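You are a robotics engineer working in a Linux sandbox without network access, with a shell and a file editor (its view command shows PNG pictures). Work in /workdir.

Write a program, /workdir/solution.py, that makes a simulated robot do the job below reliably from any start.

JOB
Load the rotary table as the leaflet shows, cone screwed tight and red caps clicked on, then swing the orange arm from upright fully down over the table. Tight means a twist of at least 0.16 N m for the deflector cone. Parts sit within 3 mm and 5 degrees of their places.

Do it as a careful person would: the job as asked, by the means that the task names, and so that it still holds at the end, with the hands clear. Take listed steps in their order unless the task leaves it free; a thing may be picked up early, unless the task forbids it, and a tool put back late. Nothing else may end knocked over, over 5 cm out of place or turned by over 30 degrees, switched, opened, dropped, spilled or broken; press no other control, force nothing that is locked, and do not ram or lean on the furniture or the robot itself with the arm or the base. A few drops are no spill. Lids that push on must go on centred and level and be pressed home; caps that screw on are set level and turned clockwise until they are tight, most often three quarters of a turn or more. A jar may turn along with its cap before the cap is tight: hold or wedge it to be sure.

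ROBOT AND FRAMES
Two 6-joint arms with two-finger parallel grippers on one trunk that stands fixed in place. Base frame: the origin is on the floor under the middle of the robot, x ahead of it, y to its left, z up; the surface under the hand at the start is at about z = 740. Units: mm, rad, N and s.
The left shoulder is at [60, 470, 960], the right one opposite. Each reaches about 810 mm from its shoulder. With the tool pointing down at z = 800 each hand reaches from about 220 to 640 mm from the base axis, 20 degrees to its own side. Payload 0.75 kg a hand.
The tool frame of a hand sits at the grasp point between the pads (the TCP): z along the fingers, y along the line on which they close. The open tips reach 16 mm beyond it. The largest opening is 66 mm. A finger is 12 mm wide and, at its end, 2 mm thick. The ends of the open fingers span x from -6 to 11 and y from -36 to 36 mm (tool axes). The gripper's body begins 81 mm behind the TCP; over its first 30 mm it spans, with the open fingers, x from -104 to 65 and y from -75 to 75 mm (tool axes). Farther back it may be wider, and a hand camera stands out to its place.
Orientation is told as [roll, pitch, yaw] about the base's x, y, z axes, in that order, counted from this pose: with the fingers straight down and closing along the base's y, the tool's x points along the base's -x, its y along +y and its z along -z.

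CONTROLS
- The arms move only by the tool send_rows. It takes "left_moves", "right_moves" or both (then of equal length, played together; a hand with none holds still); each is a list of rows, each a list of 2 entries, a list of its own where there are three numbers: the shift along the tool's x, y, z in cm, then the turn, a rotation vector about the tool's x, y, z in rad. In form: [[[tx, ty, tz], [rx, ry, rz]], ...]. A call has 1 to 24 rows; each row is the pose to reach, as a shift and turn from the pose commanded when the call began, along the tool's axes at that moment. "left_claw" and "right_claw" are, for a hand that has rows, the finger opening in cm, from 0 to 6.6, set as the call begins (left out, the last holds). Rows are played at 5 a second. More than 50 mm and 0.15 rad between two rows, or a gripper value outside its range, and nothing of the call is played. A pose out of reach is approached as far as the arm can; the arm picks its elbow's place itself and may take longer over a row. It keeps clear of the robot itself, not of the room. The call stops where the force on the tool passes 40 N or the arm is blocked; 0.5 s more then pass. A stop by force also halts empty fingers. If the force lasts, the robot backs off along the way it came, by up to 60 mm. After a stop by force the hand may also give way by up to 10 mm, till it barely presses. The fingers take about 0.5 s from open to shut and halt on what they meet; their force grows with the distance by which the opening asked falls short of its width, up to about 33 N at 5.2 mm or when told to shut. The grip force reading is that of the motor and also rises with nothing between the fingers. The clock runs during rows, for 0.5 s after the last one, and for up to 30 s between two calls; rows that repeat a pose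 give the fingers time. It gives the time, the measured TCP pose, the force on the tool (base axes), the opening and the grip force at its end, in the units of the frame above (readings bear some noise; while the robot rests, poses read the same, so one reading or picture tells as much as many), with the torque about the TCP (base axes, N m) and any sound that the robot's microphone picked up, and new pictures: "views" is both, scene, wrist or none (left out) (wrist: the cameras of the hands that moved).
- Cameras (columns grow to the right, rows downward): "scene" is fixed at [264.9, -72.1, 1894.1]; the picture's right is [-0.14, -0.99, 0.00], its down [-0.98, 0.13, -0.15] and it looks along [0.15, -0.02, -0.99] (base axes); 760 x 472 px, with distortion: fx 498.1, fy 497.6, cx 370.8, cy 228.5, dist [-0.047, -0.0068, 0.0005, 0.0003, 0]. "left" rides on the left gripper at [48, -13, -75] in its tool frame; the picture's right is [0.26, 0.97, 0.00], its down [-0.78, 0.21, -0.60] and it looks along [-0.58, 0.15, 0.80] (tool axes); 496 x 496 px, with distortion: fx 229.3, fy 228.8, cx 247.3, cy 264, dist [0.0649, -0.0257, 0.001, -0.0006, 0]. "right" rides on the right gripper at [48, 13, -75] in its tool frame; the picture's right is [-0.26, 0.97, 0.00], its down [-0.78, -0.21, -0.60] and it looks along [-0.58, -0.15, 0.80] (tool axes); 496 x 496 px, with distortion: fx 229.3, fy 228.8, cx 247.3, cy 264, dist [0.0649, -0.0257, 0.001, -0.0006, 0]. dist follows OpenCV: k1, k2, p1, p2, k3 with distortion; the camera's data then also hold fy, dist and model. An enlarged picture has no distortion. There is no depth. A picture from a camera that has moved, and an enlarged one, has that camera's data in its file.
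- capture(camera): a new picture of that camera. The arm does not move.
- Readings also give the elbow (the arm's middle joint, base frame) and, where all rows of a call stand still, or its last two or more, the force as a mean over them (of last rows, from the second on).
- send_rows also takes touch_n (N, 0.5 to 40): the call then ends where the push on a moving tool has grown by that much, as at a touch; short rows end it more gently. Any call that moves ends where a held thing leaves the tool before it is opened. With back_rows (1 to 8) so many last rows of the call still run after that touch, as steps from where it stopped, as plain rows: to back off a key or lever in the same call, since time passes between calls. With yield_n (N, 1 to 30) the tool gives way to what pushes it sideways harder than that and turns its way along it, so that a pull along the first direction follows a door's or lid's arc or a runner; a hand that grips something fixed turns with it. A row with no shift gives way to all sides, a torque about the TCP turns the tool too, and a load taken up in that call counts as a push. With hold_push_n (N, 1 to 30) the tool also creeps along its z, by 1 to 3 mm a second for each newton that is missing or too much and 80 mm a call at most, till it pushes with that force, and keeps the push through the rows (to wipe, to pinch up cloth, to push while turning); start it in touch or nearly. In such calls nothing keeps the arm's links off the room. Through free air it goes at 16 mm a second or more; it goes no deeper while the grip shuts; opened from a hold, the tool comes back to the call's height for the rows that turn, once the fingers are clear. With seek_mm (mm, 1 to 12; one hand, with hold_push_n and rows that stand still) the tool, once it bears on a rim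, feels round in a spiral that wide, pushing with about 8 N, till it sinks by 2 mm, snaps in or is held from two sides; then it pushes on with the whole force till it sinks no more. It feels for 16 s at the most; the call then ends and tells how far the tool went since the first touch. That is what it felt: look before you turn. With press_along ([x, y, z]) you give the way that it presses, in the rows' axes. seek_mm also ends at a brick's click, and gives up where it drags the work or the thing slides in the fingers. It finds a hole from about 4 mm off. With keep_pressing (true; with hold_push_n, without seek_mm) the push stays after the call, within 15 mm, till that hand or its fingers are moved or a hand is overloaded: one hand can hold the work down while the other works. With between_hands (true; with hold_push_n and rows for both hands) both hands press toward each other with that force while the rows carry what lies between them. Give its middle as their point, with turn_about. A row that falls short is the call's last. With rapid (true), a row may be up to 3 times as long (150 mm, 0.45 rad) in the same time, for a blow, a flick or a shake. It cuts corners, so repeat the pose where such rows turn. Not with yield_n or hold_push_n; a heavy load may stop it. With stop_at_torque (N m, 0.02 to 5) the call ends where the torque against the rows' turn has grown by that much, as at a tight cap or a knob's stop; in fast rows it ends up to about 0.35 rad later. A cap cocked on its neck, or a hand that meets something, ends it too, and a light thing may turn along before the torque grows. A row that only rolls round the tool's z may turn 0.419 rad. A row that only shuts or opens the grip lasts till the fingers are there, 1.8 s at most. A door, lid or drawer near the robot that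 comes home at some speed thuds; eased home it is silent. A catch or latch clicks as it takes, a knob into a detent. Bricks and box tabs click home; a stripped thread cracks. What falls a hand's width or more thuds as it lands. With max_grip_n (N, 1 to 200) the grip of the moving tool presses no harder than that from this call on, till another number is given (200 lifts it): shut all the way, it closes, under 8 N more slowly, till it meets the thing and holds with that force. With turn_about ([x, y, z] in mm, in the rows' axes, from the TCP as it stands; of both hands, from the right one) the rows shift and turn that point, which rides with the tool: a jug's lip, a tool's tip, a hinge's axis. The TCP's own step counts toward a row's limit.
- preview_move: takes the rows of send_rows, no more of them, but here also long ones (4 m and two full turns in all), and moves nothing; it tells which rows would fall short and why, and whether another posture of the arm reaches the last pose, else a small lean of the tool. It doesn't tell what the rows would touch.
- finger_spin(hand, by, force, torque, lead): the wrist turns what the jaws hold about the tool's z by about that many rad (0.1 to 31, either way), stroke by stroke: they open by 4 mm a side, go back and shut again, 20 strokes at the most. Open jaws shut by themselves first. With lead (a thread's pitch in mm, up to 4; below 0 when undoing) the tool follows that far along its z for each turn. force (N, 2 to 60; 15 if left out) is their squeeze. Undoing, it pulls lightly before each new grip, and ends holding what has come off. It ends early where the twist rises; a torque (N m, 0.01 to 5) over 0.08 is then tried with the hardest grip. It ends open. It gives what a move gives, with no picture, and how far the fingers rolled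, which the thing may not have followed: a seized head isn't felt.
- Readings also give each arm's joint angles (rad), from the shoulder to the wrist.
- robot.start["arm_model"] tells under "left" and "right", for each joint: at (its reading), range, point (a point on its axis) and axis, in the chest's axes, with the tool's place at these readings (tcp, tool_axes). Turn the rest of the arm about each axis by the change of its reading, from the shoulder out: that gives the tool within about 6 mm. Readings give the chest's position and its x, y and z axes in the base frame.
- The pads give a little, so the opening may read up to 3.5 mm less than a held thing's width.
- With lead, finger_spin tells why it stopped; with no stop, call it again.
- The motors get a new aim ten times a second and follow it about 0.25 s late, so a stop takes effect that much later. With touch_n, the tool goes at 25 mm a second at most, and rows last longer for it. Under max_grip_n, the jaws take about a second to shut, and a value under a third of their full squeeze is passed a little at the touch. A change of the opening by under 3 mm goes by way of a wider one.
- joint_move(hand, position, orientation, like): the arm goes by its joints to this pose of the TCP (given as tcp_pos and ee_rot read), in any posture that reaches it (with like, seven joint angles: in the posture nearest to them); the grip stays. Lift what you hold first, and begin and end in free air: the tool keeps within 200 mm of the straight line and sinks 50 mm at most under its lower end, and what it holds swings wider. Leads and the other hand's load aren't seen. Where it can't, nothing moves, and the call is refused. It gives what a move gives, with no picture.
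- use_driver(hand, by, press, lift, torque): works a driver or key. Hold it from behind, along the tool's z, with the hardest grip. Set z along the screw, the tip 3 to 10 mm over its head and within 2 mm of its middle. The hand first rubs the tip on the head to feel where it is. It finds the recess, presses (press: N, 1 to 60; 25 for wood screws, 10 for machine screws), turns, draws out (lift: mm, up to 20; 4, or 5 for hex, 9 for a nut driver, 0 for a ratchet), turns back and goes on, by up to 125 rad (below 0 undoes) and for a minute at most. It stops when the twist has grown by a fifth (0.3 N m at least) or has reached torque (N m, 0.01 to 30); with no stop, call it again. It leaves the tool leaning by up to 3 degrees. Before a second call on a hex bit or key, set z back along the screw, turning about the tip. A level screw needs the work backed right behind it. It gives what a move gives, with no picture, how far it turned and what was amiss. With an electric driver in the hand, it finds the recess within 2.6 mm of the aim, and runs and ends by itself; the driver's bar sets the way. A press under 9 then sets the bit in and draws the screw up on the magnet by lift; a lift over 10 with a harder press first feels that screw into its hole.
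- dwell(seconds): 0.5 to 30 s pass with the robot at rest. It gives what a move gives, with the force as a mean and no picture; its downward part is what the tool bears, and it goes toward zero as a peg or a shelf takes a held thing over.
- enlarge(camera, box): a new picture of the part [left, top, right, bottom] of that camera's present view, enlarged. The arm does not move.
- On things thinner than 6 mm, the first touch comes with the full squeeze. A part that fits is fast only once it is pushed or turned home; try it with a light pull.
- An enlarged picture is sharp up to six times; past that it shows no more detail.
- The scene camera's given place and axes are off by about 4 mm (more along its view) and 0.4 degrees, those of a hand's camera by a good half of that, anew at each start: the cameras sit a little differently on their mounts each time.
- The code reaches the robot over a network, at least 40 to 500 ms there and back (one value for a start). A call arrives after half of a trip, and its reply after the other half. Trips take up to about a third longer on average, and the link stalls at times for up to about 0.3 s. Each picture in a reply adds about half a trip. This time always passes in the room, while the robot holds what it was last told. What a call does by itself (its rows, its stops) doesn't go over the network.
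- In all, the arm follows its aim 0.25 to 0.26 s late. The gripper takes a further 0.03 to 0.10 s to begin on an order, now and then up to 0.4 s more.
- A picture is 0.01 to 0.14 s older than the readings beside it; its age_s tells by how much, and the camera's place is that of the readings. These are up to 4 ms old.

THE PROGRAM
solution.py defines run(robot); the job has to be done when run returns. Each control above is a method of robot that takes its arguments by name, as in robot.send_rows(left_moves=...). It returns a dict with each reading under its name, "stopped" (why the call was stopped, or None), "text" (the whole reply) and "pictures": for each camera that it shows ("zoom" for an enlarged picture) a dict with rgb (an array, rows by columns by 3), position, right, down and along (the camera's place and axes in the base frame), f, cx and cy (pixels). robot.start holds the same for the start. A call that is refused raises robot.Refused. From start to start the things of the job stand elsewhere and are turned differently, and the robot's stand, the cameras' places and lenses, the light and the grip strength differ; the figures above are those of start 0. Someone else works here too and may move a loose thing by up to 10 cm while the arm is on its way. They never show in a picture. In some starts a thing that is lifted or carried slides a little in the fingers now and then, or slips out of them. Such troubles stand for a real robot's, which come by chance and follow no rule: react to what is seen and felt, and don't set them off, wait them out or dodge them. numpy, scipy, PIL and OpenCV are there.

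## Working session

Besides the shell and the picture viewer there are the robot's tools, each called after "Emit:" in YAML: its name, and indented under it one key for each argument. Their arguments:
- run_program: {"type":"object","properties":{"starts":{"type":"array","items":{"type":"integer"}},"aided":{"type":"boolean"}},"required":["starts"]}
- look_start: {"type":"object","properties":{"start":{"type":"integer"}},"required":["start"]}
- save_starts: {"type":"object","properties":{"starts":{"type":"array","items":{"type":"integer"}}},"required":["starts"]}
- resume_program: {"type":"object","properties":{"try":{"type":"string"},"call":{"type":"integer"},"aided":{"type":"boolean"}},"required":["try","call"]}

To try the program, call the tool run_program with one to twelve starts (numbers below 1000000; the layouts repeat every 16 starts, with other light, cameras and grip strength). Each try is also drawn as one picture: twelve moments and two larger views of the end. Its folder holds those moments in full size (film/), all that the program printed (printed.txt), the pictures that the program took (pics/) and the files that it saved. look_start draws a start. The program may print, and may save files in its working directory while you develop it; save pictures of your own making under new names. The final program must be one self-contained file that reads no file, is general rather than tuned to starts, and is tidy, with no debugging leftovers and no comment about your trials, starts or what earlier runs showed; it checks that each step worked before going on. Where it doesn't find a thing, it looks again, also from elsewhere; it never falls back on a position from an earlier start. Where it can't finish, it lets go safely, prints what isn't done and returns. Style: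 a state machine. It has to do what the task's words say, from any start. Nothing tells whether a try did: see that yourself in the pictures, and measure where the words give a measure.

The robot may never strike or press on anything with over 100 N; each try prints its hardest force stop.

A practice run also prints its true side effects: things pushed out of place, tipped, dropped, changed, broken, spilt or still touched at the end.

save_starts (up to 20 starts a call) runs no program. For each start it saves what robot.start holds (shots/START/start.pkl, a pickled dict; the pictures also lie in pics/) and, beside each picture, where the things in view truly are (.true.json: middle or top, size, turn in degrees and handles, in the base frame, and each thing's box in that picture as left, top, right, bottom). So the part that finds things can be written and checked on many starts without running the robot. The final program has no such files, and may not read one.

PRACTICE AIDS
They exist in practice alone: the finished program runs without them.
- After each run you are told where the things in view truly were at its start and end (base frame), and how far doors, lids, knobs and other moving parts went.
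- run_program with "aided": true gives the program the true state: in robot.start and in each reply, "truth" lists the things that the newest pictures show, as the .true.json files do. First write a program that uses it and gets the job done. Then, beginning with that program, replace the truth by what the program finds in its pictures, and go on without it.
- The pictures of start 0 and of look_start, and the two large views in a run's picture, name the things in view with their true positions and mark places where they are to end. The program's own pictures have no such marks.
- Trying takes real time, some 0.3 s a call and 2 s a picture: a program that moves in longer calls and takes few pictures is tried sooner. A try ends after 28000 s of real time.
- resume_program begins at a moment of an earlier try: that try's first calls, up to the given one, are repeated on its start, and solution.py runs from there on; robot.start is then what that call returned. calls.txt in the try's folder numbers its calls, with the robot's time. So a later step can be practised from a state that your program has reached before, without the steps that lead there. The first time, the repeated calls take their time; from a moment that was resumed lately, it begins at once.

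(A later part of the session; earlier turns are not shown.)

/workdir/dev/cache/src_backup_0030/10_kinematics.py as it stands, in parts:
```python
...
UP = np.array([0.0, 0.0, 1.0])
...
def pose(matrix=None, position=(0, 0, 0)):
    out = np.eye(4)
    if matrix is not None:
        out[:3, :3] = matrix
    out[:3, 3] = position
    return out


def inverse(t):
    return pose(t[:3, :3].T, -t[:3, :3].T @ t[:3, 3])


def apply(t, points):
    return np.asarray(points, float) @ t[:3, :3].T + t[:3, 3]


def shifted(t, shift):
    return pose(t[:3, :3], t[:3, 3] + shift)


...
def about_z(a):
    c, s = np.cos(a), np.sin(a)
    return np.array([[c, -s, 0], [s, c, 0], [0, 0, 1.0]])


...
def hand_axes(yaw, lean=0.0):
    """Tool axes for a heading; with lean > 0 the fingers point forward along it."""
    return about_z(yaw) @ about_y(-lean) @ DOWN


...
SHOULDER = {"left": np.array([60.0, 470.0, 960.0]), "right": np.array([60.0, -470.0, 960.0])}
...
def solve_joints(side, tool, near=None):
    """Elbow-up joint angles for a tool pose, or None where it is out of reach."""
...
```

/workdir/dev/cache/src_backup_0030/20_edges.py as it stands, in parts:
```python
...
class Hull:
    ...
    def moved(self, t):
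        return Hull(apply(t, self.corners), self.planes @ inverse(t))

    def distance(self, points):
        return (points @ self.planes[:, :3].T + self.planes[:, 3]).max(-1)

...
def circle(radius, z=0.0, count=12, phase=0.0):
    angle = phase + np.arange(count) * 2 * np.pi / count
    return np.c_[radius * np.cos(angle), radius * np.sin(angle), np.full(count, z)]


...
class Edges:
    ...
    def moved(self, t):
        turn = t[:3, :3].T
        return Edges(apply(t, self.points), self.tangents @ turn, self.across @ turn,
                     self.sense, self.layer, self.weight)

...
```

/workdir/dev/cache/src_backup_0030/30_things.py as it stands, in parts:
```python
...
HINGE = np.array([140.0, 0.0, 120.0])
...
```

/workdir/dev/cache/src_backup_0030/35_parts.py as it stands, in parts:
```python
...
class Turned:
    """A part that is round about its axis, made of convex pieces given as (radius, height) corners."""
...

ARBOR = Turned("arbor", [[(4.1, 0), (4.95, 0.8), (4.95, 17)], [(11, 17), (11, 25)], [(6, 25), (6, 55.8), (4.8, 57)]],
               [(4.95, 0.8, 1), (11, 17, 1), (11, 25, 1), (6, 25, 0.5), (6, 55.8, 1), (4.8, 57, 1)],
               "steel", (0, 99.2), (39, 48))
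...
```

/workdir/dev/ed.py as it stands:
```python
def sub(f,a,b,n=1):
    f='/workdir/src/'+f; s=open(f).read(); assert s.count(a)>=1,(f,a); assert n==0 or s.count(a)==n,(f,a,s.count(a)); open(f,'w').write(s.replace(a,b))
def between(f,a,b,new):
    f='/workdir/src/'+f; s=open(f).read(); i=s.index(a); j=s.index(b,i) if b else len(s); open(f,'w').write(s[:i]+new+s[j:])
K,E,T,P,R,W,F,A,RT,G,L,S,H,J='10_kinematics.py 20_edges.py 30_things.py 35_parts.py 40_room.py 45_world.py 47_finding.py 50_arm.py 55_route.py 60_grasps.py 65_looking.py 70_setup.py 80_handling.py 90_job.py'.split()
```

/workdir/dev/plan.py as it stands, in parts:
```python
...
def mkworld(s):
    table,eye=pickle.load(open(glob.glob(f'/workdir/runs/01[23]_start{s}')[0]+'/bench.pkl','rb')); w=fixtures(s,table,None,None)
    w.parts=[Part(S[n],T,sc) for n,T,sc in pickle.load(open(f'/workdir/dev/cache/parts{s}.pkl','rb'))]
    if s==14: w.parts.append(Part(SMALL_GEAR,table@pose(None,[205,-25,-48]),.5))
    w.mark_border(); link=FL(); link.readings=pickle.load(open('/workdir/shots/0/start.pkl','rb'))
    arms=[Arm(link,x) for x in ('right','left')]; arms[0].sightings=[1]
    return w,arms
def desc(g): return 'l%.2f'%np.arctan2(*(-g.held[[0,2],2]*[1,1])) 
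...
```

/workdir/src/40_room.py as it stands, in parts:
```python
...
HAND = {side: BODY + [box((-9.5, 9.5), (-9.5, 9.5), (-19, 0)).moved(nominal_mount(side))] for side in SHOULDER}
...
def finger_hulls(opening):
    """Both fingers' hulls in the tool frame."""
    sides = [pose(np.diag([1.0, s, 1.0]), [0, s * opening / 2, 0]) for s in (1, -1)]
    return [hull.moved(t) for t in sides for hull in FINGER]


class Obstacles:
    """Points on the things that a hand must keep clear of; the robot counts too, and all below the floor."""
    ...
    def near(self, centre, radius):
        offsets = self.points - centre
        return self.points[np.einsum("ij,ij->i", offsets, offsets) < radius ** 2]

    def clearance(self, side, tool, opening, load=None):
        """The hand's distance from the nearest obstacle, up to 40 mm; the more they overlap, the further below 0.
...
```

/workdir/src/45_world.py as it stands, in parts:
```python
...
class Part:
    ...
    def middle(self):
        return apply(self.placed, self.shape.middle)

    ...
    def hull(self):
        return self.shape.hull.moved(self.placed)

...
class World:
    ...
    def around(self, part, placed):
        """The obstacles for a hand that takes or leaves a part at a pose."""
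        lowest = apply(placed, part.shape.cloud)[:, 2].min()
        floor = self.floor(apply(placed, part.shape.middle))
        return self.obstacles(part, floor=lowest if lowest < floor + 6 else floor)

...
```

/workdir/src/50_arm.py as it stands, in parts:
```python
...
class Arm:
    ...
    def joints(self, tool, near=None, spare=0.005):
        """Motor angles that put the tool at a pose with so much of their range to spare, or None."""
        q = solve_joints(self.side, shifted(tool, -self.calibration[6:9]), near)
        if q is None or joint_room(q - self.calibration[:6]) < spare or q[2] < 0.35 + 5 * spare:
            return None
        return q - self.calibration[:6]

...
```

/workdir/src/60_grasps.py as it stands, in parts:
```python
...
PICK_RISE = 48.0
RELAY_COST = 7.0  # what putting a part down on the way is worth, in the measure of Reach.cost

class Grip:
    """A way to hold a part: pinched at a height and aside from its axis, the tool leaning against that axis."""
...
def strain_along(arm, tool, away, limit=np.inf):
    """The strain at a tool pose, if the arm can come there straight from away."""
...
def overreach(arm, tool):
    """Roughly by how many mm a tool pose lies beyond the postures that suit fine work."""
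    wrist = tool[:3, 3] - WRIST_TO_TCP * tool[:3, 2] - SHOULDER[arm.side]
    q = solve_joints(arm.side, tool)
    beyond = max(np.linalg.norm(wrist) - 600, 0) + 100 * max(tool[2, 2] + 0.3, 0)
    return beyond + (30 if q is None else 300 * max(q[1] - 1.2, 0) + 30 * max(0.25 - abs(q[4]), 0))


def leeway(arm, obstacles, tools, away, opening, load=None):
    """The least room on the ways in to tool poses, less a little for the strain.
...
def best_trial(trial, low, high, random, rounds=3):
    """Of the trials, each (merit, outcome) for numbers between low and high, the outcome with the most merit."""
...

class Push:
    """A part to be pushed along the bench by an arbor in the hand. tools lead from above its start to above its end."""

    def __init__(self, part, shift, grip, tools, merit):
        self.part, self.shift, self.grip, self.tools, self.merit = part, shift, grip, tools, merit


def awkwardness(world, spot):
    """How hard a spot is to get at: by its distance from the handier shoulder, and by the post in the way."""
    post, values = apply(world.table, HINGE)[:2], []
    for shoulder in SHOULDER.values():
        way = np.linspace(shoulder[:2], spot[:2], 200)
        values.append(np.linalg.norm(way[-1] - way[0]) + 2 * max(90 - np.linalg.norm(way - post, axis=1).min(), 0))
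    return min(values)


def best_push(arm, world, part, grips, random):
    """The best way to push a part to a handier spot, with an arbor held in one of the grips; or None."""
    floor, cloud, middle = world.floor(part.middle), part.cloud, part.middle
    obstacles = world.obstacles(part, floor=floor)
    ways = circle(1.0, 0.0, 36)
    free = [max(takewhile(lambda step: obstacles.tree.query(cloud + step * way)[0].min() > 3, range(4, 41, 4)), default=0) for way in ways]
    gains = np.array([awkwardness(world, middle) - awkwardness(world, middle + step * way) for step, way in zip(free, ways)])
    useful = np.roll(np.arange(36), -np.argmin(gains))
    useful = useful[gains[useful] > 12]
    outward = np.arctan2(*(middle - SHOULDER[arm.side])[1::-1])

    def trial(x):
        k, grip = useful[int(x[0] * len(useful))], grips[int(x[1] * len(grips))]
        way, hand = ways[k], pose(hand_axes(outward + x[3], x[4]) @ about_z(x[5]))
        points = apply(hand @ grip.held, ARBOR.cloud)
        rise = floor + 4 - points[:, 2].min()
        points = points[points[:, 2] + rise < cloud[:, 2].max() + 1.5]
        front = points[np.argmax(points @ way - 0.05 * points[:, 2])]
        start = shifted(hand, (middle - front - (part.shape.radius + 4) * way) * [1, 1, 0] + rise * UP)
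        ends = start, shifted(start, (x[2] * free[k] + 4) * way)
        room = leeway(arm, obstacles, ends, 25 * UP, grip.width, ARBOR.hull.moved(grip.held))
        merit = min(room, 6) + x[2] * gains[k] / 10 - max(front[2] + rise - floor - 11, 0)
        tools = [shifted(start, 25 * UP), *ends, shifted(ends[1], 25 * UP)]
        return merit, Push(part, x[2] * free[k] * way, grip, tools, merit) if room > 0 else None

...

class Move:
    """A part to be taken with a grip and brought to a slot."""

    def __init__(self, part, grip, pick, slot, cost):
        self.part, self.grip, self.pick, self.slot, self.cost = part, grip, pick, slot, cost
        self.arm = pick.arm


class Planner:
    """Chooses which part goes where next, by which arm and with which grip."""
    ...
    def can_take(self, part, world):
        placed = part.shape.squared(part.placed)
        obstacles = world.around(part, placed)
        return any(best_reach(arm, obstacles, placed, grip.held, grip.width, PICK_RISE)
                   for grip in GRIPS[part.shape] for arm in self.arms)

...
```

Emit:
run_program:
  starts: [1,14,5,6]

```text
start 1: the program ran to its end; ended at 958 s after 528 calls; force stops 0; side effects: none; picture: runs/023_start1/film.png
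truly, at the start (base frame, mm): arbor middle [542.0, -55.0, 772.0], turned 61.0 degrees; large gear middle [664.0, -332.0, 748.0], turned 53.0 degrees; arbor middle [282.0, -421.0, 768.0], turned -54.0 degrees; small gear middle [295.0, -345.0, 748.0], turned -164.0 degrees; arbor middle [464.0, 113.0, 768.0], turned 63.0 degrees; large gear middle [607.0, -552.0, 748.0], turned -169.0 degrees; arbor middle [291.0, -160.0, 768.0], turned -77.0 degrees; small gear middle [456.0, -822.0, 748.0], turned 172.0 degrees; arbor middle [513.0, -159.0, 772.0], turned -92.0 degrees; large gear middle [417.0, -641.0, 752.0], turned -78.0 degrees; arbor middle [639.0, 105.0, 768.0], turned 44.0 degrees; small gear middle [306.0, -542.0, 748.0], turned 29.0 degrees; mask cap middle [279.0, -19.0, 750.0], turned -80.0 degrees; mask cap middle [571.0, 115.0, 750.0], turned 145.0 degrees; mask cap middle [301.0, -267.0, 750.0], turned -122.0 degrees; mask cap middle [293.0, -95.0, 750.0], turned -174.0 degrees
truly, at the end (base frame, mm): arbor middle [522.0, -359.0, 817.0], turned 1.0 degrees; large gear middle [522.0, -282.0, 822.0], turned -38.0 degrees; small gear middle [455.0, -242.0, 822.0], turned -137.0 degrees; arbor middle [522.0, -281.0, 817.0], turned -71.0 degrees; large gear middle [387.0, -282.0, 822.0], turned -127.0 degrees; arbor middle [455.0, -398.0, 817.0], turned -124.0 degrees; small gear middle [387.0, -359.0, 822.0], turned -133.0 degrees; arbor middle [387.0, -359.0, 817.0], turned -108.0 degrees; large gear middle [455.0, -398.0, 822.0], turned -38.0 degrees; arbor middle [455.0, -242.0, 817.0], turned -15.0 degrees; small gear middle [522.0, -359.0, 822.0], turned 179.0 degrees; mask cap middle [387.0, -359.0, 841.0], turned -125.0 degrees; mask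 cap middle [522.0, -281.0, 841.0], turned -157.0 degrees; mask cap middle [455.0, -242.0, 841.0], turned -122.0 degrees; mask cap middle [455.0, -398.0, 841.0], turned 140.0 degrees; mask cap middle [387.0, -281.0, 841.0], turned -116.0 degrees
The table is loaded and the orange arm is down.

start 14: the program ran to its end; ended at 941 s after 519 calls; force stops 0; side effects: none; picture: runs/023_start14/film.png
truly, at the start (base frame, mm): arbor middle [497.0, 243.0, 768.0], turned 60.0 degrees; large gear middle [559.0, -657.0, 748.0], turned 171.0 degrees; arbor middle [643.0, -132.0, 768.0], turned -171.0 degrees; arbor middle [487.0, -76.0, 768.0], turned 179.0 degrees; large gear middle [741.0, -377.0, 748.0], turned -157.0 degrees; arbor middle [653.0, -19.0, 768.0], turned 96.0 degrees; small gear middle [378.0, -544.0, 752.0], turned -149.0 degrees; arbor middle [310.0, 155.0, 768.0], turned -50.0 degrees; large gear middle [302.0, -620.0, 748.0], turned 5.0 degrees; arbor middle [333.0, -286.0, 768.0], turned 133.0 degrees; small gear middle [303.0, -455.0, 748.0], turned 14.0 degrees; mask cap middle [300.0, -125.0, 750.0], turned 155.0 degrees; mask cap middle [290.0, -216.0, 750.0], turned -12.0 degrees; mask cap middle [276.0, -70.0, 750.0], turned 12.0 degrees; mask cap middle [650.0, -74.0, 750.0], turned 81.0 degrees; mask cap middle [436.0, -81.0, 750.0], turned 59.0 degrees
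truly, at the end (base frame, mm): arbor middle [455.0, -142.0, 817.0], turned 63.0 degrees; large gear middle [455.0, -298.0, 822.0], turned -157.0 degrees; small gear middle [522.0, -259.0, 822.0], turned 47.0 degrees; large gear middle [523.0, -181.0, 822.0], turned -141.0 degrees; small gear middle [388.0, -259.0, 822.0], turned -122.0 degrees; arbor middle [522.0, -259.0, 817.0], turned -20.0 degrees; large gear middle [388.0, -181.0, 822.0], turned 82.0 degrees; arbor middle [388.0, -259.0, 817.0], turned 133.0 degrees; small gear middle [455.0, -141.0, 822.0], turned 64.0 degrees; mask cap middle [388.0, -259.0, 841.0], turned 124.0 degrees; mask cap middle [455.0, -298.0, 841.0], turned -27.0 degrees; mask cap middle [387.0, -181.0, 841.0], turned 12.0 degrees; mask cap middle [523.0, -181.0, 841.0], turned 3.0 degrees; mask cap middle [455.0, -142.0, 841.0], turned -164.0 degrees; mask cap middle [522.0, -259.0, 841.0], turned 55.0 degrees; deflector cone middle [455.0, -220.0, 817.0], turned 21.0 degrees
approach: the cone is not where it was seen
The table is loaded and the orange arm is down.

start 5: the program ran to its end; ended at 1071 s after 546 calls; force stops 0; side effects: none; picture: runs/023_start5/film.png
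truly, at the start (base frame, mm): arbor middle [403.0, 130.0, 768.0], turned -88.0 degrees; large gear middle [552.0, -615.0, 748.0], turned -4.0 degrees; arbor middle [661.0, 42.0, 768.0], turned 6.0 degrees; small gear middle [432.0, -510.0, 752.0], turned -68.0 degrees; arbor middle [499.0, 1.0, 772.0], turned -112.0 degrees; large gear middle [336.0, -509.0, 752.0], turned 11.0 degrees; arbor middle [289.0, -250.0, 768.0], turned 72.0 degrees; small gear middle [647.0, -335.0, 748.0], turned -8.0 degrees; arbor middle [673.0, -149.0, 768.0], turned -13.0 degrees; large gear middle [319.0, -595.0, 752.0], turned 65.0 degrees; arbor middle [509.0, 149.0, 768.0], turned 65.0 degrees; small gear middle [578.0, -681.0, 748.0], turned 98.0 degrees; mask cap middle [283.0, -73.0, 750.0], turned 165.0 degrees; mask cap middle [377.0, 44.0, 750.0], turned 111.0 degrees; mask cap middle [296.0, -360.0, 750.0], turned 90.0 degrees; mask cap middle [659.0, -275.0, 750.0], turned 65.0 degrees
truly, at the end (base frame, mm): arbor middle [387.0, -359.0, 817.0], turned 76.0 degrees; large gear middle [455.0, -398.0, 822.0], turned 23.0 degrees; arbor middle [455.0, -242.0, 817.0], turned 110.0 degrees; small gear middle [523.0, -359.0, 822.0], turned -138.0 degrees; arbor middle [523.0, -359.0, 817.0], turned -175.0 degrees; large gear middle [523.0, -281.0, 822.0], turned -83.0 degrees; arbor middle [455.0, -398.0, 817.0], turned 42.0 degrees; small gear middle [387.0, -359.0, 822.0], turned 68.0 degrees; large gear middle [387.0, -281.0, 822.0], turned 112.0 degrees; arbor middle [387.0, -281.0, 817.0], turned 171.0 degrees; small gear middle [455.0, -242.0, 822.0], turned 150.0 degrees; mask cap middle [387.0, -281.0, 841.0], turned 134.0 degrees; mask cap middle [523.0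, -359.0, 841.0], turned 32.0 degrees; mask cap middle [455.0, -242.0, 841.0], turned 105.0 degrees; mask cap middle [387.0, -359.0, 841.0], turned 122.0 degrees; mask cap middle [455.0, -398.0, 841.0], turned 98.0 degrees
The table is loaded and the orange arm is down.

start 6: the program ran to its end; ended at 927 s after 517 calls; force stops 0; side effects: none; picture: runs/023_start6/film.png
truly, at the start (base frame, mm): arbor middle [446.0, 86.0, 768.0], turned 61.0 degrees; large gear middle [710.0, -481.0, 748.0], turned -80.0 degrees; arbor middle [296.0, -250.0, 768.0], turned 65.0 degrees; small gear middle [283.0, -348.0, 748.0], turned 151.0 degrees; arbor middle [461.0, -175.0, 768.0], turned 50.0 degrees; large gear middle [510.0, -684.0, 748.0], turned -81.0 degrees; arbor middle [407.0, 33.0, 768.0], turned 151.0 degrees; small gear middle [298.0, -562.0, 752.0], turned 73.0 degrees; arbor middle [613.0, -172.0, 768.0], turned -93.0 degrees; large gear middle [624.0, -559.0, 748.0], turned 96.0 degrees; arbor middle [330.0, 33.0, 768.0], turned -25.0 degrees; small gear middle [445.0, -790.0, 748.0], turned -81.0 degrees; mask cap middle [489.0, -11.0, 754.0], turned -123.0 degrees; mask cap middle [683.0, -420.0, 750.0], turned 30.0 degrees; mask cap middle [643.0, -95.0, 750.0], turned 145.0 degrees; mask cap middle [535.0, -106.0, 754.0], turned -166.0 degrees
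truly, at the end (base frame, mm): arbor middle [387.0, -281.0, 817.0], turned -112.0 degrees; large gear middle [387.0, -281.0, 822.0], turned 143.0 degrees; small gear middle [455.0, -242.0, 822.0], turned 157.0 degrees; arbor middle [387.0, -359.0, 817.0], turned 33.0 degrees; large gear middle [454.0, -398.0, 822.0], turned -38.0 degrees; arbor middle [522.0, -281.0, 817.0], turned 119.0 degrees; small gear middle [523.0, -359.0, 822.0], turned -116.0 degrees; arbor middle [455.0, -242.0, 817.0], turned -94.0 degrees; large gear middle [522.0, -281.0, 822.0], turned 128.0 degrees; arbor middle [522.0, -359.0, 817.0], turned -98.0 degrees; small gear middle [387.0, -359.0, 822.0], turned -30.0 degrees; mask cap middle [455.0, -242.0, 841.0], turned -94.0 degrees; mask cap middle [522.0, -281.0, 841.0], turned 45.0 degrees; mask cap middle [387.0, -359.0, 841.0], turned -87.0 degrees; mask cap middle [522.0, -359.0, 841.0], turned 149.0 degrees; mask cap middle [387.0, -281.0, 841.0], turned 55.0 degrees
pick: stopped in row 6 (right hand): the held thing left the tool; the commanded pose is now the measured one
The table is loaded and the orange arm is down.
```

```bash
cd /workdir && cat /tmp/a.txt; for s in 14 6 1 5; do echo == $s; grep -B6 -A6 '!!' runs/023_start$s/log.txt | cut -c1-170 | head -50; grep -E 'TIGHT|STOP|cpu|lever|real time' runs/023_start$s/log.txt | cut -c1-170; done
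```

```text
9 cap [150.05  64.3  -38.13]
  push right merit 3.4 [-12.99   4.73   0.  ] l0.40 [ 0.8   1.22  0.55 -0.58  0.98 -0.72] axis [-0.61  0.41  0.68] room [np.float64(6.2), np.float64(6.2), np.float64(6.2), np.float64(16.4)] 56s
  push right merit 5.0 [-20.67   7.52   0.  ] l1.00 [ 0.83  1.2   0.69 -1.    0.94  1.61] axis [ 0.05 -0.1   0.99] room [np.float64(0.6), np.float64(0.6), np.float64(2.2), np.float64(13.4)] 80s
  push left merit 9.7 [-22.55  -8.21   0.  ] l-0.80 [-0.68  1.19  0.73 -0.27  0.34  2.19] axis [0.2  0.78 0.6 ] room [np.float64(20.5), np.float64(8.5), np.float64(10.4), np.float64(24.3)] 46s
9 cap [199.8   70.24 -38.11]
  none right 47s
  none right 33s
  none left 29s
0 cap [152.94  73.93 -38.19]
  push right merit 10.9 [-23.87  28.45   0.  ] l1.00 [ 0.72  1.2   0.7  -1.04  0.82  1.5 ] axis [ 0.03 -0.04  1.  ] room [np.float64(4.9), np.float64(4.4), np.float64(8.4), np.float64(21.8)] 68s
  push right merit 11.5 [-24.37  20.45   0.  ] l1.00 [ 0.71  1.22  0.64 -0.96  0.82  1.36] axis [ 0.07 -0.02  1.  ] room [np.float64(5.4), np.float64(5.4), np.float64(7.4), np.float64(20.9)] 51s
  none left 26s
== 14
[67 148] CHECK 
[68 148]   locate arbor score 0.46 at [  10.3 -269.7  -14.6] moved [0.26 0.3  0.93] turn 0.5 tilt 0.5 zoom 2.9
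[68 148] CHOOSE 
[68 148] APPROACH right cone at [ 136. -124.  -31.] tilt 0 -> slot[ 0.  0. 15.] cost 0.1 room 12.6 lean -0.00
[77 160]   locate cone score 0.02 at [ 137.6 -128.6  -31. ] moved [ 1.73 -4.87 -0.01] turn 0.0 tilt 0.2 zoom 4.3
[77 160]   askew cone score 0.01 at [ 132.6 -116.8  -31. ] moved [-3.28  6.91 -0.  ] turn 14.6 tilt 14.4 zoom 4.3
[77 160] !! approach: the cone is not where it was seen
[77 160] SURVEY 
[88 166]   there cap [ 299.24 -123.32  749.88] 0.64 True
[88 166]   there cap [275.17 -68.64 749.89] 0.63 True
[88 166]   there cap [ 288.44 -214.8   749.86] 0.63 True
[88 166]   there cap [435.15 -79.9  749.89] 0.61 True
[88 166]   there cap [526.42  27.05 753.89] 0.59 True
--
[511 921]   at [-0.4   0.39  0.89]
[514 931]   swung None [-2.6, -1.9, 14.2] 21.8 [ -2.24   0.26 168.56]
[517 936] GAUGE 
[518 936]   lever [89.5  89.67] share 0.44 0.24
[518 936] FINISH 
[519 941] REPORT 
[519 941] !! The table is loaded and the orange arm is down.
[519 941] real time 629
[17 3]   cpu 26
[43 98]   cpu 13
[45 105] APPROACH right arbor at [188.  87. -20.] tilt 0 -> STOP[  10. -270.  -44.] cost 5.8 room 10.1 lean 1.00
[88 166]   cpu 5
[518 936]   lever [89.5  89.67] share 0.44 0.24
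[519 941] real time 629
== 6
[328 583]   on slot large gear score 0.50 at [-66.8  39.   34.8] moved [0.3  0.05 0.25] turn 0.1 tilt 0.1 zoom 2.9
[328 583] CHOOSE 
[328 583] APPROACH right small gear at [-157. -241.  -36.] tilt 0 -> slot[ 68. -39.  26.] cost 3.9 room 5.1 lean 0.30
[330 588]   locate small gear score 0.39 at [-158.4 -240.   -36.9] moved [-1.6   1.13 -0.98] turn 0.3 tilt 0.3 zoom 4.1
[330 588] PICK 
[333 593]   at [0.17 0.58 1.22]
[335 596] !! pick: stopped in row 6 (right hand): the held thing left the tool; the commanded pose is now the measured one
[335 596] RECOVER 
[337 599] SURVEY 
[350 608]   there cap [ 531.49 -102.61  753.9 ] 0.61 True
[350 608]   there cap [ 604.58 -405.9   749.88] 0.58 True
[350 608]   there cap [485.42  -7.39 753.88] 0.59 True
[350 608]   there cap [639.73 -91.95 749.9 ] 0.56 True
--
[509 908]   at [ 0.48  0.66 -0.34]
[512 918]   swung None [-1.7, -1.9, 15.6] 21.7 [ -4.01  -0.58 168.33]
[515 922] GAUGE 
[516 922]   lever [88.5  88.68] share 0.35 0.23
[516 922] FINISH 
[517 927] REPORT 
[517 927] !! The table is loaded and the orange arm is down.
[517 927] real time 607
[17 4]   cpu 15
[50 95]   cpu 13
[350 608]   cpu 5
[467 832] APPROACH left cap at [ 91. 445. -38.] tilt 0 -> STOP[-30. 370. -48.] cost 10.7 room 19.6 lean 0.30
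[516 922]   lever [88.5  88.68] share 0.35 0.23
[517 927] real time 607
== 1
[520 939]   at [-0.22 -0.42  0.27]
[523 949]   swung None [-0.2, -2.6, 15.7] 21.8 [ -2.73   0.15 167.46]
[526 954] GAUGE 
[527 954]   lever [89.   88.92] share 0.35 0.28
[527 954] FINISH 
[528 958] REPORT 
[528 958] !! The table is loaded and the orange arm is down.
[528 958] real time 676
[17 4]   cpu 15
[51 94]   cpu 14
[51 94] APPROACH right cap at [203.  80. -38.] tilt 0 -> STOP[ -70. -210.  -44.] cost 4.4 room 6.7 lean 0.70
[74 129]   cpu 19
[74 129] APPROACH right large gear at [209. -12. -40.] tilt 0 -> STOP[ -10. -230.  -44.] cost 1.4 room 1.5 lean -0.84 TIGHT
[83 161]   cpu 20
[83 161] APPROACH right large gear at [209. -12. -40.] tilt 0 -> STOP[ -10. -230.  -44.] cost -2.8 room 3.7 lean -0.09 TIGHT
[251 480] APPROACH left arbor at [184. 426. -19.] tilt 0 -> STOP[-150.  130.  -48.] cost 10.8 room 33.3 lean 0.70
[482 862] APPROACH left cap at [117. 435. -38.] tilt 0 -> STOP[-170.  270.  -48.] cost 11.6 room 19.7 lean 0.30
[527 954]   lever [89.   88.92] share 0.35 0.28
[528 958] real time 676
== 5
[538 1052]   at [-0.79  0.28  0.52]
[541 1062]   swung None [-4.9, -3.8, 16.3] 21.7 [ -5.26  -0.35 169.55]
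[544 1066] GAUGE 
[545 1066]   lever [89.   88.82] share 0.29 0.22
[545 1066] FINISH 
[546 1071] REPORT 
[546 1071] !! The table is loaded and the orange arm is down.
[546 1071] real time 706
[17 4]   cpu 23
[50 112]   cpu 13
[50 112] APPROACH right cap at [205.  44. -38.] tilt 0 -> STOP[ -50. -250.  -44.] cost 10.4 room 4.3 lean 0.85
[73 157]   cpu 25
[73 157] APPROACH right small gear at [192. -16. -40.] tilt 0 -> STOP[  70. -190.  -48.] cost -0.3 room 1.4 lean -0.27 TIGHT
[235 509] APPROACH left arbor at [ 57. 469. -19.] tilt 0 -> STOP[-30. 410. -48.] cost 9.7 room 40.0 lean -0.00
[270 578] APPROACH left arbor at [208. 361. -19.] tilt 0 -> STOP[-30. 410. -48.] cost 15.6 room 10.6 lean 1.20
[545 1066]   lever [89.   88.82] share 0.29 0.22
[546 1071] real time 706
```

View /workdir/runs/023_start6/film.png

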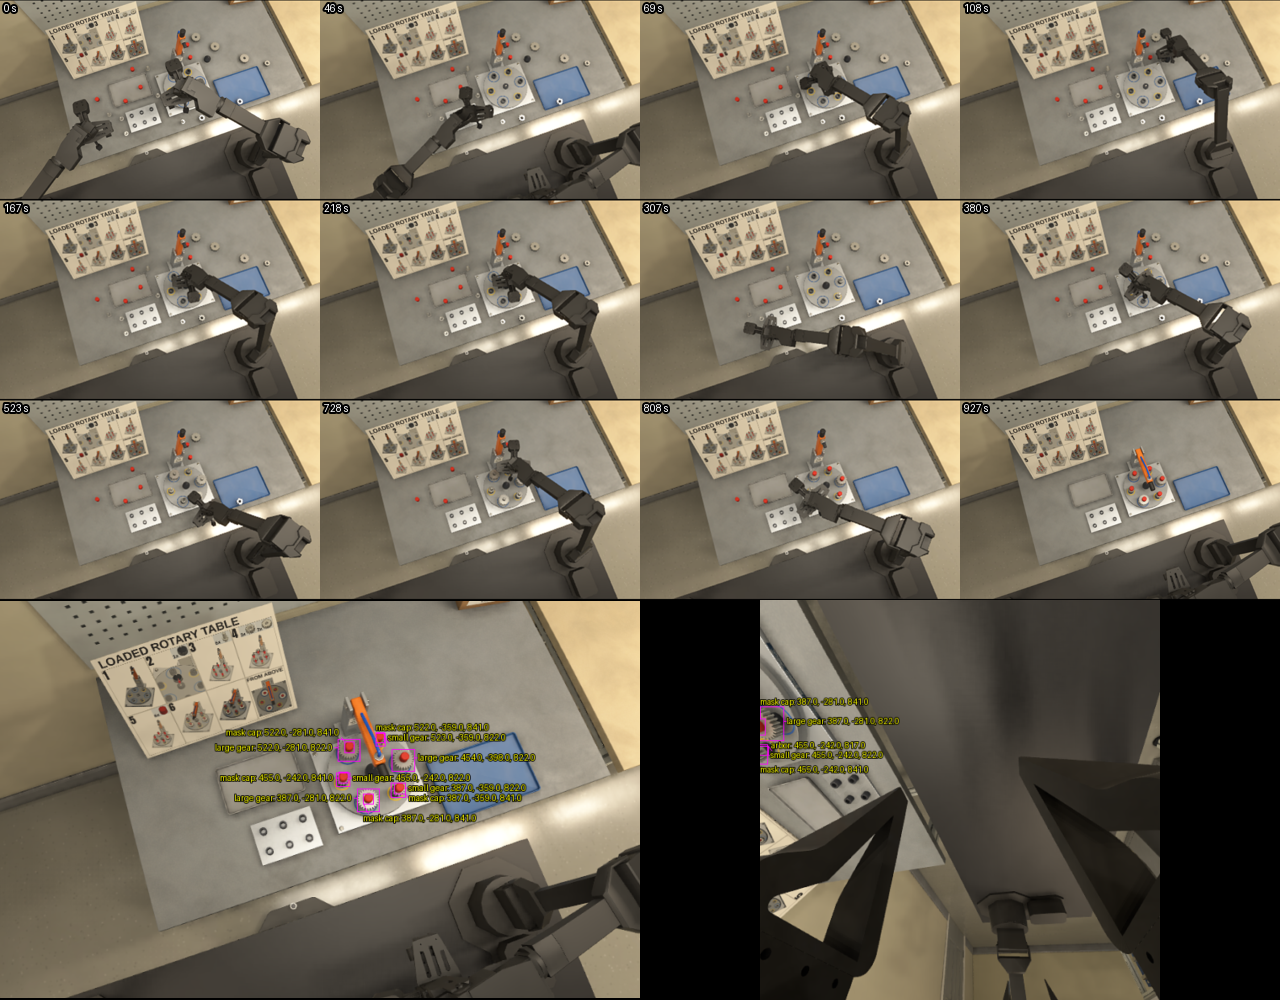

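```bash
cd /workdir/dev && cat > t33.py <<'E'
from plan import *
s=int(sys.argv[1]); xy=eval(sys.argv[2])
w,arms=mkworld(s)
if s==9: w.parts.remove(min(w.parts,key=lambda p:np.linalg.norm(p.middle[:2]-w.table[:2,3]-(150,64))))
p=min(w.parts,key=lambda p:np.linalg.norm(p.middle[:2]-w.table[:2,3]-xy))
p.placed[:2,3]=w.table[:2,3]+xy
ob=w.around(p,p.placed); ob=Obstacles([ob.near(p.middle,330)],ob.floor)
print(w.table[:3,3],[(f.name,(T[:3,3]-w.table[:3,3]).round()) for f,T in w.fixtures],len(ob.points))
def culprits(tool,g):
    W=ob.near(apply(tool,[0,0,-90]),220); P=apply(inverse(tool),W); out=[]
    for n,h in zip('f+ F+ f- F- rail motor wrist d405 cam stick'.split(),finger_hulls(12)+HAND[a.side]+[ARBOR.hull.moved(g.held)]):
        d=h.distance(P); k=d.argmin()
        if d[k]<5: out.append('%s %.1f at %s'%(n,d[k],apply(inverse(w.table),W[k]).round()))
    return out
def mk(x):
    yaw,ln,roll,lean=x
    g=Grip(ARBOR,52,lean); way=np.array([np.cos(ang),np.sin(ang),0]); hand=pose(hand_axes(out+yaw,ln)@about_z(roll))
    pts=apply(hand@g.held,ARBOR.cloud); rise=744-pts[:,2].min(); pts=pts[pts[:,2]+rise<761.5]; front=pts[np.argmax(pts@way-.05*pts[:,2])]
    st=shifted(hand,(p.middle-front-14.5*way)*[1,1,0]+rise*UP)
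    return g,[st,shifted(st,(4+L)*way)],front[2]+rise-740
def f(x):
    g,tools,h=mk(x); return -leeway(a,ob,tools,25*UP,12,ARBOR.hull.moved(g.held))
a=arms[int(sys.argv[4])]; out=np.arctan2(*(p.middle-SHOULDER[a.side])[1::-1]); L=float(sys.argv[5])
for ang in eval(sys.argv[3]):
  for ylo,yhi in ((-1.2,0),(0,1.2)):
    t=time.time()
    r=min((differential_evolution(f,[(ylo,yhi),(0,1.27),(lo,lo+np.pi),(-1.3,1.3)],popsize=6,maxiter=35,tol=0,polish=False,seed=1) for lo in (-np.pi/2,np.pi/2)),key=lambda r:r.fun)
    g,tools,h=mk(r.x); print(a.side,ang,'%.1f'%-r.fun,r.x,'q',solve_joints(a.side,tools[0]),'over',[round(overreach(a,T),1) for T in tools],[strain_along(a,T,25*UP)<99 for T in tools],'h %.0f'%h,'axis',(tools[0]@g.held)[:3,2],'%.0fs'%(time.time()-t))
    if r.fun<60: print('    ',culprits(tools[0],g),culprits(tools[1],g))
E
export OMP_NUM_THREADS=1 OPENBLAS_NUM_THREADS=1; (timeout 500 python3 -u t33.py 9 "(200,70)" "[1.2,1.6,2.0,2.4,3.0,3.6]" 1 12 > /tmp/b.txt 2>&1 &); timeout 500 python3 -u t33.py 9 "(200,70)" "[1.0,1.3,1.6,1.9,2.3]" 0 12; cat /tmp/b.txt
```

```text
[ 450.91 -120.87  788.  ] [('leaflet', array([300., 194., -48.])), ('blue tray', array([ -34., -291.,  -48.])), ('rack', array([-76., 250., -48.])), ('steel tray', array([ 84., 271., -48.]))] 6205
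right 1.0 1.8 [-0.62  0.68  4.6   0.01] q [ 0.78  1.11  0.77 -0.63  0.85 -0.58] over [0, np.float64(4.7)] [np.True_, np.True_] h 9 axis [-0.63  0.01  0.78] 13s
     [] ['rail 4.1 at [56. 43. 18.]', 'cam 4.8 at [122.  12.  59.]']
right 1.0 -16.6 [ 0.56  0.97 -1.36 -0.69] q [ 0.36  1.15  0.91  1.21  0.7  -3.01] over [0, np.float64(4.5)] [False, np.True_] h 11 axis [ 0.31 -0.9   0.32] 9s
     ['f+ 0.7 at [160. -22.   4.]', 'f- 2.2 at [160. -22.  29.]', 'F- 1.2 at [160. -22.  29.]'] ['f+ -2.6 at [160. -22.  -6.]', 'F+ -1.2 at [160. -22.   4.]', 'rail 1.4 at [160. -22.  44.]', 'd405 1.1 at [122. -22.  74.]']
right 1.3 -16.6 [-0.69  1.12 -0.45  0.41] q [ 0.84  1.15  0.95 -1.44  0.8   1.44] over [0, np.float64(4.6)] [np.True_, np.True_] h 20 axis [-0.66  0.22  0.72] 9s
     ['f+ 3.0 at [96. 53.  0.]', 'F+ 0.8 at [91. 61.  0.]', 'f- 0.7 at [122.  22.   9.]', 'F- 4.0 at [103.  39.   0.]', 'rail 0.1 at [65. 51. 18.]', 'cam 0.3 at [56. 45.  0.]'] ['cam -0.7 at [70. 66.  0.]']
right 1.3 -15.2 [0.63 1.09 1.6  0.34] q [ 0.32  1.18  0.93  1.4   0.8  -0.28] over [0, np.float64(4.9)] [np.True_, np.True_] h 11 axis [ 0.05 -0.9   0.43] 8s
     ['f+ 0.0 at [160. -22.  34.]', 'F+ 2.5 at [156. -22.  39.]', 'f- 4.4 at [160. -22.  -6.]', 'rail 3.1 at [ 165. -126.  -37.]'] ['f+ -0.3 at [160. -17.  24.]', 'F+ -1.7 at [160. -22.  29.]', 'f- -1.1 at [160. -22.  -1.]', 'F- 4.0 at [156. -22.   4.]', 'rail 3.2 at [160. -22.  79.]', 'cam -1.2 at [131. -22.  39.]']
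right 1.6 -32.5 [-0.5   0.75 -1.39  0.62] q [ 0.74  1.14  0.75 -0.65  0.72 -0.38] over [0, np.float64(4.6)] [np.True_, np.True_] h 20 axis [-0.54  0.51  0.67] 8s
     ['f- 2.2 at [160.  22.  59.]', 'F- 2.6 at [160.  22.  59.]', 'rail -7.6 at [65. 51. 18.]', 'cam 1.2 at [122.  -2.  44.]'] ['rail 2.3 at [70. 51. 18.]', 'cam 1.1 at [122.  17.  44.]']
right 1.6 -14.7 [0.62 1.1  1.59 0.29] q [ 0.32  1.19  0.89  1.39  0.8  -0.26] over [0, np.float64(5.0)] [np.True_, np.True_] h 11 axis [-0.01 -0.9   0.43] 7s
     ['f+ 4.0 at [160. -22.  39.]', 'F+ 2.9 at [160. -22.  39.]', 'rail 3.6 at [ 165. -126.  -37.]'] ['f+ -0.2 at [160. -17.  24.]', 'F+ -1.7 at [160. -22.  24.]', 'f- -0.7 at [160. -22.  -1.]', 'F- 3.8 at [156. -22.   4.]', 'rail 3.3 at [160. -22.  79.]', 'cam -1.0 at [131. -22.  39.]']
right 1.9 -31.8 [-0.53  0.82 -1.31  0.67] q [ 0.76  1.17  0.73 -0.78  0.7  -0.18] over [0, np.float64(5.1)] [np.True_, np.True_] h 17 axis [-0.52  0.56  0.65] 8s
     ['f- 3.0 at [160.  22.  54.]', 'F- 2.9 at [160.  22.  64.]', 'rail -5.1 at [70. 51. 18.]', 'cam 1.0 at [122.   2.  34.]'] ['rail -0.4 at [67. 87.  0.]', 'cam 4.5 at [122.  17.  34.]']
right 1.9 -13.9 [ 0.59  0.96 -1.35 -0.54] q [ 0.35  1.21  0.76  1.1   0.77 -2.89] over [np.float64(3.8), np.float64(4.6)] [np.True_, np.True_] h 12 axis [ 0.2  -0.89  0.4 ] 8s
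     [] ['f+ -2.6 at [160. -22.  -1.]', 'F+ -1.3 at [160. -22.  14.]', 'rail 1.4 at [160. -22.  49.]', 'd405 1.8 at [122. -22.  79.]']
right 2.3 -43.7 [-0.68  1.11 -0.26  0.1 ] q [ 0.81  1.21  0.84 -1.38  0.77  1.53] over [np.float64(2.8), np.float64(5.1)] [np.True_, np.True_] h 17 axis [-0.84  0.08  0.53] 8s
     ['f- -2.8 at [126.  22.   4.]', 'F- -5.2 at [122.  22.  14.]', 'rail -2.2 at [122.  -7.  64.]', 'cam -1.0 at [ 88.  65. -15.]'] ['f- 2.6 at [107.  25.   0.]', 'F- 2.8 at [104.  34.   0.]', 'rail -4.2 at [74. 49. 18.]', 'cam -1.5 at [ 79.  77. -22.]']
right 2.3 -34.3 [0.4  1.01 1.64 0.89] q [0.38 1.21 0.82 1.24 0.56 0.08] over [np.float64(2.8), 0] [np.True_, np.True_] h 11 axis [ 0.36 -0.89  0.29] 8s
     ['cam -6.4 at [156. -22.  44.]'] ['f- 0.9 at [160. -17. -11.]', 'F- -1.0 at [160. -22. -11.]', 'rail 1.4 at [160. -22.  59.]', 'cam 1.4 at [136. -22.  39.]']
[ 450.91 -120.87  788.  ] [('leaflet', array([300., 194., -48.])), ('blue tray', array([ -34., -291.,  -48.])), ('rack', array([-76., 250., -48.])), ('steel tray', array([ 84., 271., -48.]))] 6205
left 1.2 -48.8 [-0.04  1.01  4.67 -0.67] q [-0.79  1.26  0.68  0.11  0.19 -1.74] over [np.float64(21.1), np.float64(11.0)] [False, False] h 10 axis [-0.9   0.    0.44] 8s
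     ['f+ 2.4 at [79. 77. -7.]', 'F+ 1.8 at [79. 77. -7.]', 'rail 1.5 at [ 39. 131. -23.]', 'stick 3.0 at [168.  40. -36.]'] ['rail 2.0 at [ 41. 144. -23.]']
left 1.2 -61.6 [ 0.    1.03  4.69 -0.28] q [-0.78  1.29  0.64  0.26  0.19 -1.88] over [np.float64(28.1), np.float64(17.5)] [False, False] h 17 axis [-0.8   0.33  0.5 ] 9s
left 1.6 -80.2 [-0.03  0.98 -1.09 -0.02] q None over [np.float64(35.9), np.float64(28.3)] [False, False] h 18 axis [-0.62  0.56  0.55] 8s
left 1.6 -79.5 [ 0.04  1.   -0.71  0.16] q None over [np.float64(35.9), np.float64(27.6)] [False, False] h 19 axis [-0.53  0.56  0.64] 9s
left 2.0 -79.4 [-0.    1.04  0.19  0.08] q None over [np.float64(36.0), np.float64(27.4)] [False, False] h 16 axis [-0.63  0.54  0.57] 8s
left 2.0 -79.7 [ 0.02  1.03  4.31 -0.05] q None over [np.float64(35.9), np.float64(27.8)] [False, False] h 14 axis [-0.68  0.51  0.53] 7s
left 2.4 -82.6 [-0.01  1.1  -0.01  0.21] q None over [np.float64(35.9), np.float64(30.7)] [False, False] h 15 axis [-0.58  0.52  0.63] 5s
left 2.4 -82.8 [0.03 1.1  0.1  0.21] q None over [np.float64(36.0), np.float64(30.8)] [False, False] h 15 axis [-0.61  0.48  0.63] 6s
left 3.0 -78.0 [-0.03  1.01  3.83 -0.1 ] q None over [np.float64(35.9), np.float64(26.1)] [False, False] h 17 axis [-0.63  0.5   0.59] 6s
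left 3.0 -78.3 [0.02 1.02 0.07 0.07] q None over [np.float64(35.9), np.float64(26.4)] [False, False] h 17 axis [-0.63  0.52  0.58] 6s
left 3.6 -54.2 [-0.02  1.03  1.67 -0.65] q [-0.64  1.28  0.67 -0.49  0.19  2.2 ] over [np.float64(24.8), np.float64(13.4)] [False, False] h 9 axis [-0.07  0.89  0.46] 4s
     ['rail 2.0 at [147. 214. -37.]'] []
left 3.6 -53.7 [ 0.05  1.02  1.65 -0.71] q [-0.66  1.28  0.66 -0.06  0.19  1.71] over [np.float64(24.5), np.float64(13.2)] [False, False] h 10 axis [-0.08  0.89  0.44] 6s
     [] ['rail 4.5 at [ 99. 168. -37.]']
```

```bash
cd /workdir/dev && python3 - <<'E'
from ed import *
between(G,'class Push:','class Move',
'''class Push:
    """A part to be pushed along the bench by an arbor in the hand, from the first of two tool poses to the second."""

    def __init__(self, part, shift, grip, tools, merit):
        self.part, self.shift, self.grip, self.tools, self.merit = part, shift, grip, tools, merit


def awkwardness(world, spot):
    """How hard a spot is to get at: by its distance from the handier shoulder, and by the post in the way."""
    post, values = apply(world.table, HINGE)[:2], []
    for shoulder in SHOULDER.values():
        way = np.linspace(shoulder[:2], spot[:2], 200)
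        values.append(np.linalg.norm(way[-1] - way[0]) + 2 * max(90 - np.linalg.norm(way - post, axis=1).min(), 0))
    return min(values)


def best_push(arm, world, part, grips, random):
    """The best way to push a part to a handier spot with the stub of an arbor, held in one of the grips; or None."""
    floor, cloud, middle, hull = world.floor(part.middle), part.cloud, part.middle, part.hull
    obstacles = Obstacles([world.obstacles(part).near(middle, 380)], floor)
    outward = np.arctan2(*(middle - SHOULDER[arm.side])[1::-1])
    ways = circle(1.0, 0.0, 72)
    free = [max(takewhile(lambda step: obstacles.tree.query(cloud + step * way)[0].min() > 3, range(4, 33, 4)), default=0) for way in ways]
    gains = np.array([awkwardness(world, middle) - awkwardness(world, middle + step * way) for step, way in zip(free, ways)])
    useful = np.roll(np.arange(72), -np.argmin(gains))
    useful = useful[gains[useful] > 4]

    def trial(x):
        choice, holding, share, rise, turn, lean, roll = x
        k, grip = useful[int(choice)], grips[int(holding)]
        hand = pose(hand_axes(outward + turn, lean) @ about_z(roll))
        stub = apply(hand @ grip.held, circle(STUB_RADIUS, 0.8, 24))
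        front = stub[np.argmax(stub @ ways[k])]
        touch = shifted(hand, (middle - front - part.shape.radius * ways[k]) * [1, 1, 0] + (floor + rise - stub[:, 2].min()) * UP)
        tools = [shifted(touch, -4 * ways[k]), shifted(touch, share * free[k] * ways[k])]
        room = leeway(arm, obstacles, tools, PUSH_RISE * UP, grip.width, ARBOR.hull.moved(grip.held))
        room += 4 * min(hull.distance(apply(touch @ grip.held, ARBOR.cloud[ARBOR.cloud[:, 2] > 10])).min(), 0)
        merit = min(room, 5) + share * gains[k] / 5 - 0.2 * rise - max(front[2] - stub[:, 2].min() + rise - 12, 0)
        return merit, Push(part, share * free[k] * ways[k], grip, tools, merit) if room > 0 else None

    low, high = [0, 0, 0.3, 4, -1.2, 0, -np.pi], [len(useful) - 0.01, len(grips) - 0.01, 1, 9, 1.2, 1.25, np.pi]
    return best_trial(trial, low, high, random, 4) if len(useful) and grips else None


''')
sub(G,'RELAY_COST = 7.0','PUSH_RISE = 25.0\nRELAY_COST = 7.0')
sub(P,'ARBOR = Turned("arbor", [[(4.1, 0), (4.95, 0.8), (4.95, 17)]','STUB_RADIUS = 4.95\nARBOR = Turned("arbor", [[(4.1, 0), (4.95, 0.8), (4.95, 17)]')
E
cat > t34.py <<'E'
from plan import *
s=int(sys.argv[1]); xy=eval(sys.argv[2]); w,arms=mkworld(s); P=Planner(w,arms)
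if s==9 and xy[0]>170: w.parts.remove(min(w.parts,key=lambda p:np.linalg.norm(p.middle[:2]-w.table[:2,3]-(150,64))))
p=min(w.parts,key=lambda p:np.linalg.norm(p.middle[:2]-w.table[:2,3]-xy)); p.placed[:2,3]=w.table[:2,3]+xy
grips=[Grip(ARBOR,52,l) for l in np.arange(-1.2,1.3,.2)]; rnd=np.random.default_rng(int(sys.argv[3]))
for n in range(8):
    print('at',p.middle-w.table[:3,3],'awk %.0f'%awkwardness(w,p.middle),'can take',P.can_take(p,w))
    if P.can_take(p,w): break
    rs=[]
    for a in arms:
        t=time.time(); r=best_push(a,w,p,grips,rnd)
        if r: rs.append(r); print('  push',a.side,'merit %.1f'%r.merit,r.shift,desc(r.grip),a.joints(r.tools[0]),'stub',(r.tools[0]@r.grip.held)[2,3].round(),'axis',(r.tools[0]@r.grip.held)[:3,2],'room',[float(round(w.obstacles(p).clearance(a.side,T,12,ARBOR.hull.moved(r.grip.held)),1)) for T in r.tools],'%.0fs'%(time.time()-t))
        else: print('  none',a.side,'%.0fs'%(time.time()-t))
    if rs: p.placed=shifted(p.placed,max(rs,key=lambda r:r.merit).shift)
E
export OMP_NUM_THREADS=1 OPENBLAS_NUM_THREADS=1; (timeout 560 python3 -u t34.py 9 "(200,70)" 1 > /tmp/b.txt 2>&1 &); timeout 560 python3 -u t34.py 9 "(200,70)" 0; cat /tmp/b.txt
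```

```text
at [199.98  70.   -38.11] awk 788 can take False
  push right merit 3.8 [5.   8.66 0.  ] l0.40 [ 0.8   1.12  0.79 -0.74  0.77 -0.24] stub 749.0 axis [-0.61  0.35  0.71] room [5.0, 5.4] 42s
  push left merit 7.4 [ 2.69 30.74  0.  ] l-0.20 [-0.7   1.21  0.77 -0.74  0.23 -0.1 ] stub 750.0 axis [-0.68  0.59  0.43] room [15.3, 13.4] 40s
at [202.67 100.74 -38.11] awk 770 can take False
  push right merit 6.9 [-14.7   25.45   0.  ] l0.20 [ 0.78  1.15  0.74 -0.71  0.66 -0.26] stub 751.0 axis [-0.69  0.06  0.72] room [3.4, 3.4] 46s
  push left merit 9.9 [-24.46  20.53   0.  ] l0.20 [-0.61  1.22  0.7  -0.8   0.36  0.86] stub 750.0 axis [-0.42  0.57  0.71] room [26.7, 28.0] 36s
at [178.21 121.27 -38.11] awk 738 can take True
at [199.98  70.   -38.11] awk 788 can take False
  push right merit 5.0 [-10.21  28.06   0.  ] l-0.00 [ 0.81  1.12  0.85 -1.    0.8   1.31] stub 752.0 axis [-0.78  0.06  0.63] room [1.8, 2.3] 49s
  push left merit 7.4 [ 2.6  29.76  0.  ] l-0.20 [-0.7   1.22  0.75 -0.6   0.24 -0.06] stub 750.0 axis [-0.68  0.6   0.42] room [16.1, 14.9] 39s
at [202.59  99.76 -38.11] awk 770 can take False
  push right merit 5.2 [ 1.97 22.55  0.  ] l-0.00 [ 0.81  1.1   0.89 -0.97  0.66  1.49] stub 750.0 axis [-0.76 -0.07  0.64] room [4.3, 5.6] 44s
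```

```bash
cd /workdir/dev && python3 - <<'E'
from ed import *
sub(G,'        room += 4 * min(hull.distance(apply(touch @ grip.held, ARBOR.cloud[ARBOR.cloud[:, 2] > 10])).min(), 0)\n',
'        room = min(room, 6) + 12 * min(hull.distance(apply(touch @ grip.held, ARBOR.cloud[ARBOR.cloud[:, 2] > 5])).min() + 0.3, 0)\n')
sub(G,'merit = min(room, 5) + share','merit = room + share')
E
export OMP_NUM_THREADS=1 OPENBLAS_NUM_THREADS=1; (timeout 560 python3 -u t34.py 9 "(200,70)" 1 > /tmp/b.txt 2>&1 &); timeout 560 python3 -u t34.py 9 "(200,70)" 0; cat /tmp/b.txt
```

```text
at [199.98  70.   -38.11] awk 788 can take False
  push right merit 4.9 [ 1.12 12.8   0.  ] l-0.00 [ 0.82  1.13  0.82 -0.95  0.85  1.26] stub 751.0 axis [-0.76  0.08  0.65] room [5.3, 5.5] 73s
  push left merit 7.9 [ 8.23 30.72  0.  ] l-0.40 [-0.71  1.22  0.78 -0.68  0.23 -0.11] stub 749.0 axis [-0.8   0.51  0.31] room [9.9, 9.9] 74s
at [208.22 100.72 -38.11] awk 774 can take False
  push right merit 3.4 [ 2.88 16.31  0.  ] l0.40 [ 0.76  1.11  0.82 -0.65  0.56 -0.31] stub 750.0 axis [-0.65  0.18  0.74] room [3.6, 4.0] 40s
  push left merit 9.5 [-31.66   0.     0.  ] l0.60 [-0.67  1.21  0.71  0.44  0.33 -2.16] stub 751.0 axis [-0.32  0.82  0.47] room [12.5, 12.6] 37s
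at [176.56 100.72 -38.11] awk 750 can take False
  push right merit 11.0 [-15.57  26.96   0.  ] l-0.20 [ 0.78  1.12  0.73 -0.57  0.83 -0.57] stub 747.0 axis [-0.59 -0.25  0.77] room [7.3, 10.2] 82s
  push left merit 11.0 [-29.59  10.77   0.  ] l1.00 [-0.7   1.19  0.77  0.52  0.37 -2.21] stub 749.0 axis [0.01 0.94 0.35] room [11.8, 10.0] 40s
at [160.99 127.69 -38.11] awk 721 can take True
at [199.98  70.   -38.11] awk 788 can take False
  push right merit 4.7 [ 0.99 11.28  0.  ] l0.20 [ 0.83  1.14  0.81 -1.02  0.85  1.34] stub 751.0 axis [-0.65  0.11  0.75] room [5.4, 5.4] 78s
  push left merit 7.8 [ 8.13 30.32  0.  ] l-0.40 [-0.7   1.22  0.79 -0.84  0.24  0.03] stub 749.0 axis [-0.79  0.52  0.31] room [9.6, 9.4] 71s
at [208.11 100.32 -38.11] awk 774 can take False
  push right merit 5.0 [4.19 8.98 0.  ] l0.20 [ 0.78  1.12  0.78 -0.66  0.67 -0.3 ] stub 750.0 axis [-0.67  0.06  0.74] room [6.4, 7.0] 43s
  push left merit 9.4 [-31.34  -2.74   0.  ] l-0.20 [-0.57  1.22  0.73 -0.83  0.37  2.23] stub 749.0 axis [-0.38  0.78  0.51] room [15.4, 19.2] 36s
at [176.77  97.58 -38.11] awk 752 can take False
  push right merit 11.0 [-13.51  28.97   0.  ] l-0.00 [ 0.77  1.06  0.86 -0.55  0.69 -0.59] stub 747.0 axis [-0.62 -0.13  0.78] room [6.5, 9.7] 98s
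, 10.3] 100s
  push left merit 10.6 [-24.4   20.48   0.  ] l0.80 [-0.58  1.19  0.77 -1.04  0.35  0.84] stub 745.0 axis [0.05 0.35 0.93] room [19.1, 19.1] 58s
at [156.56 141.86 -38.11] awk 708 can take True
```

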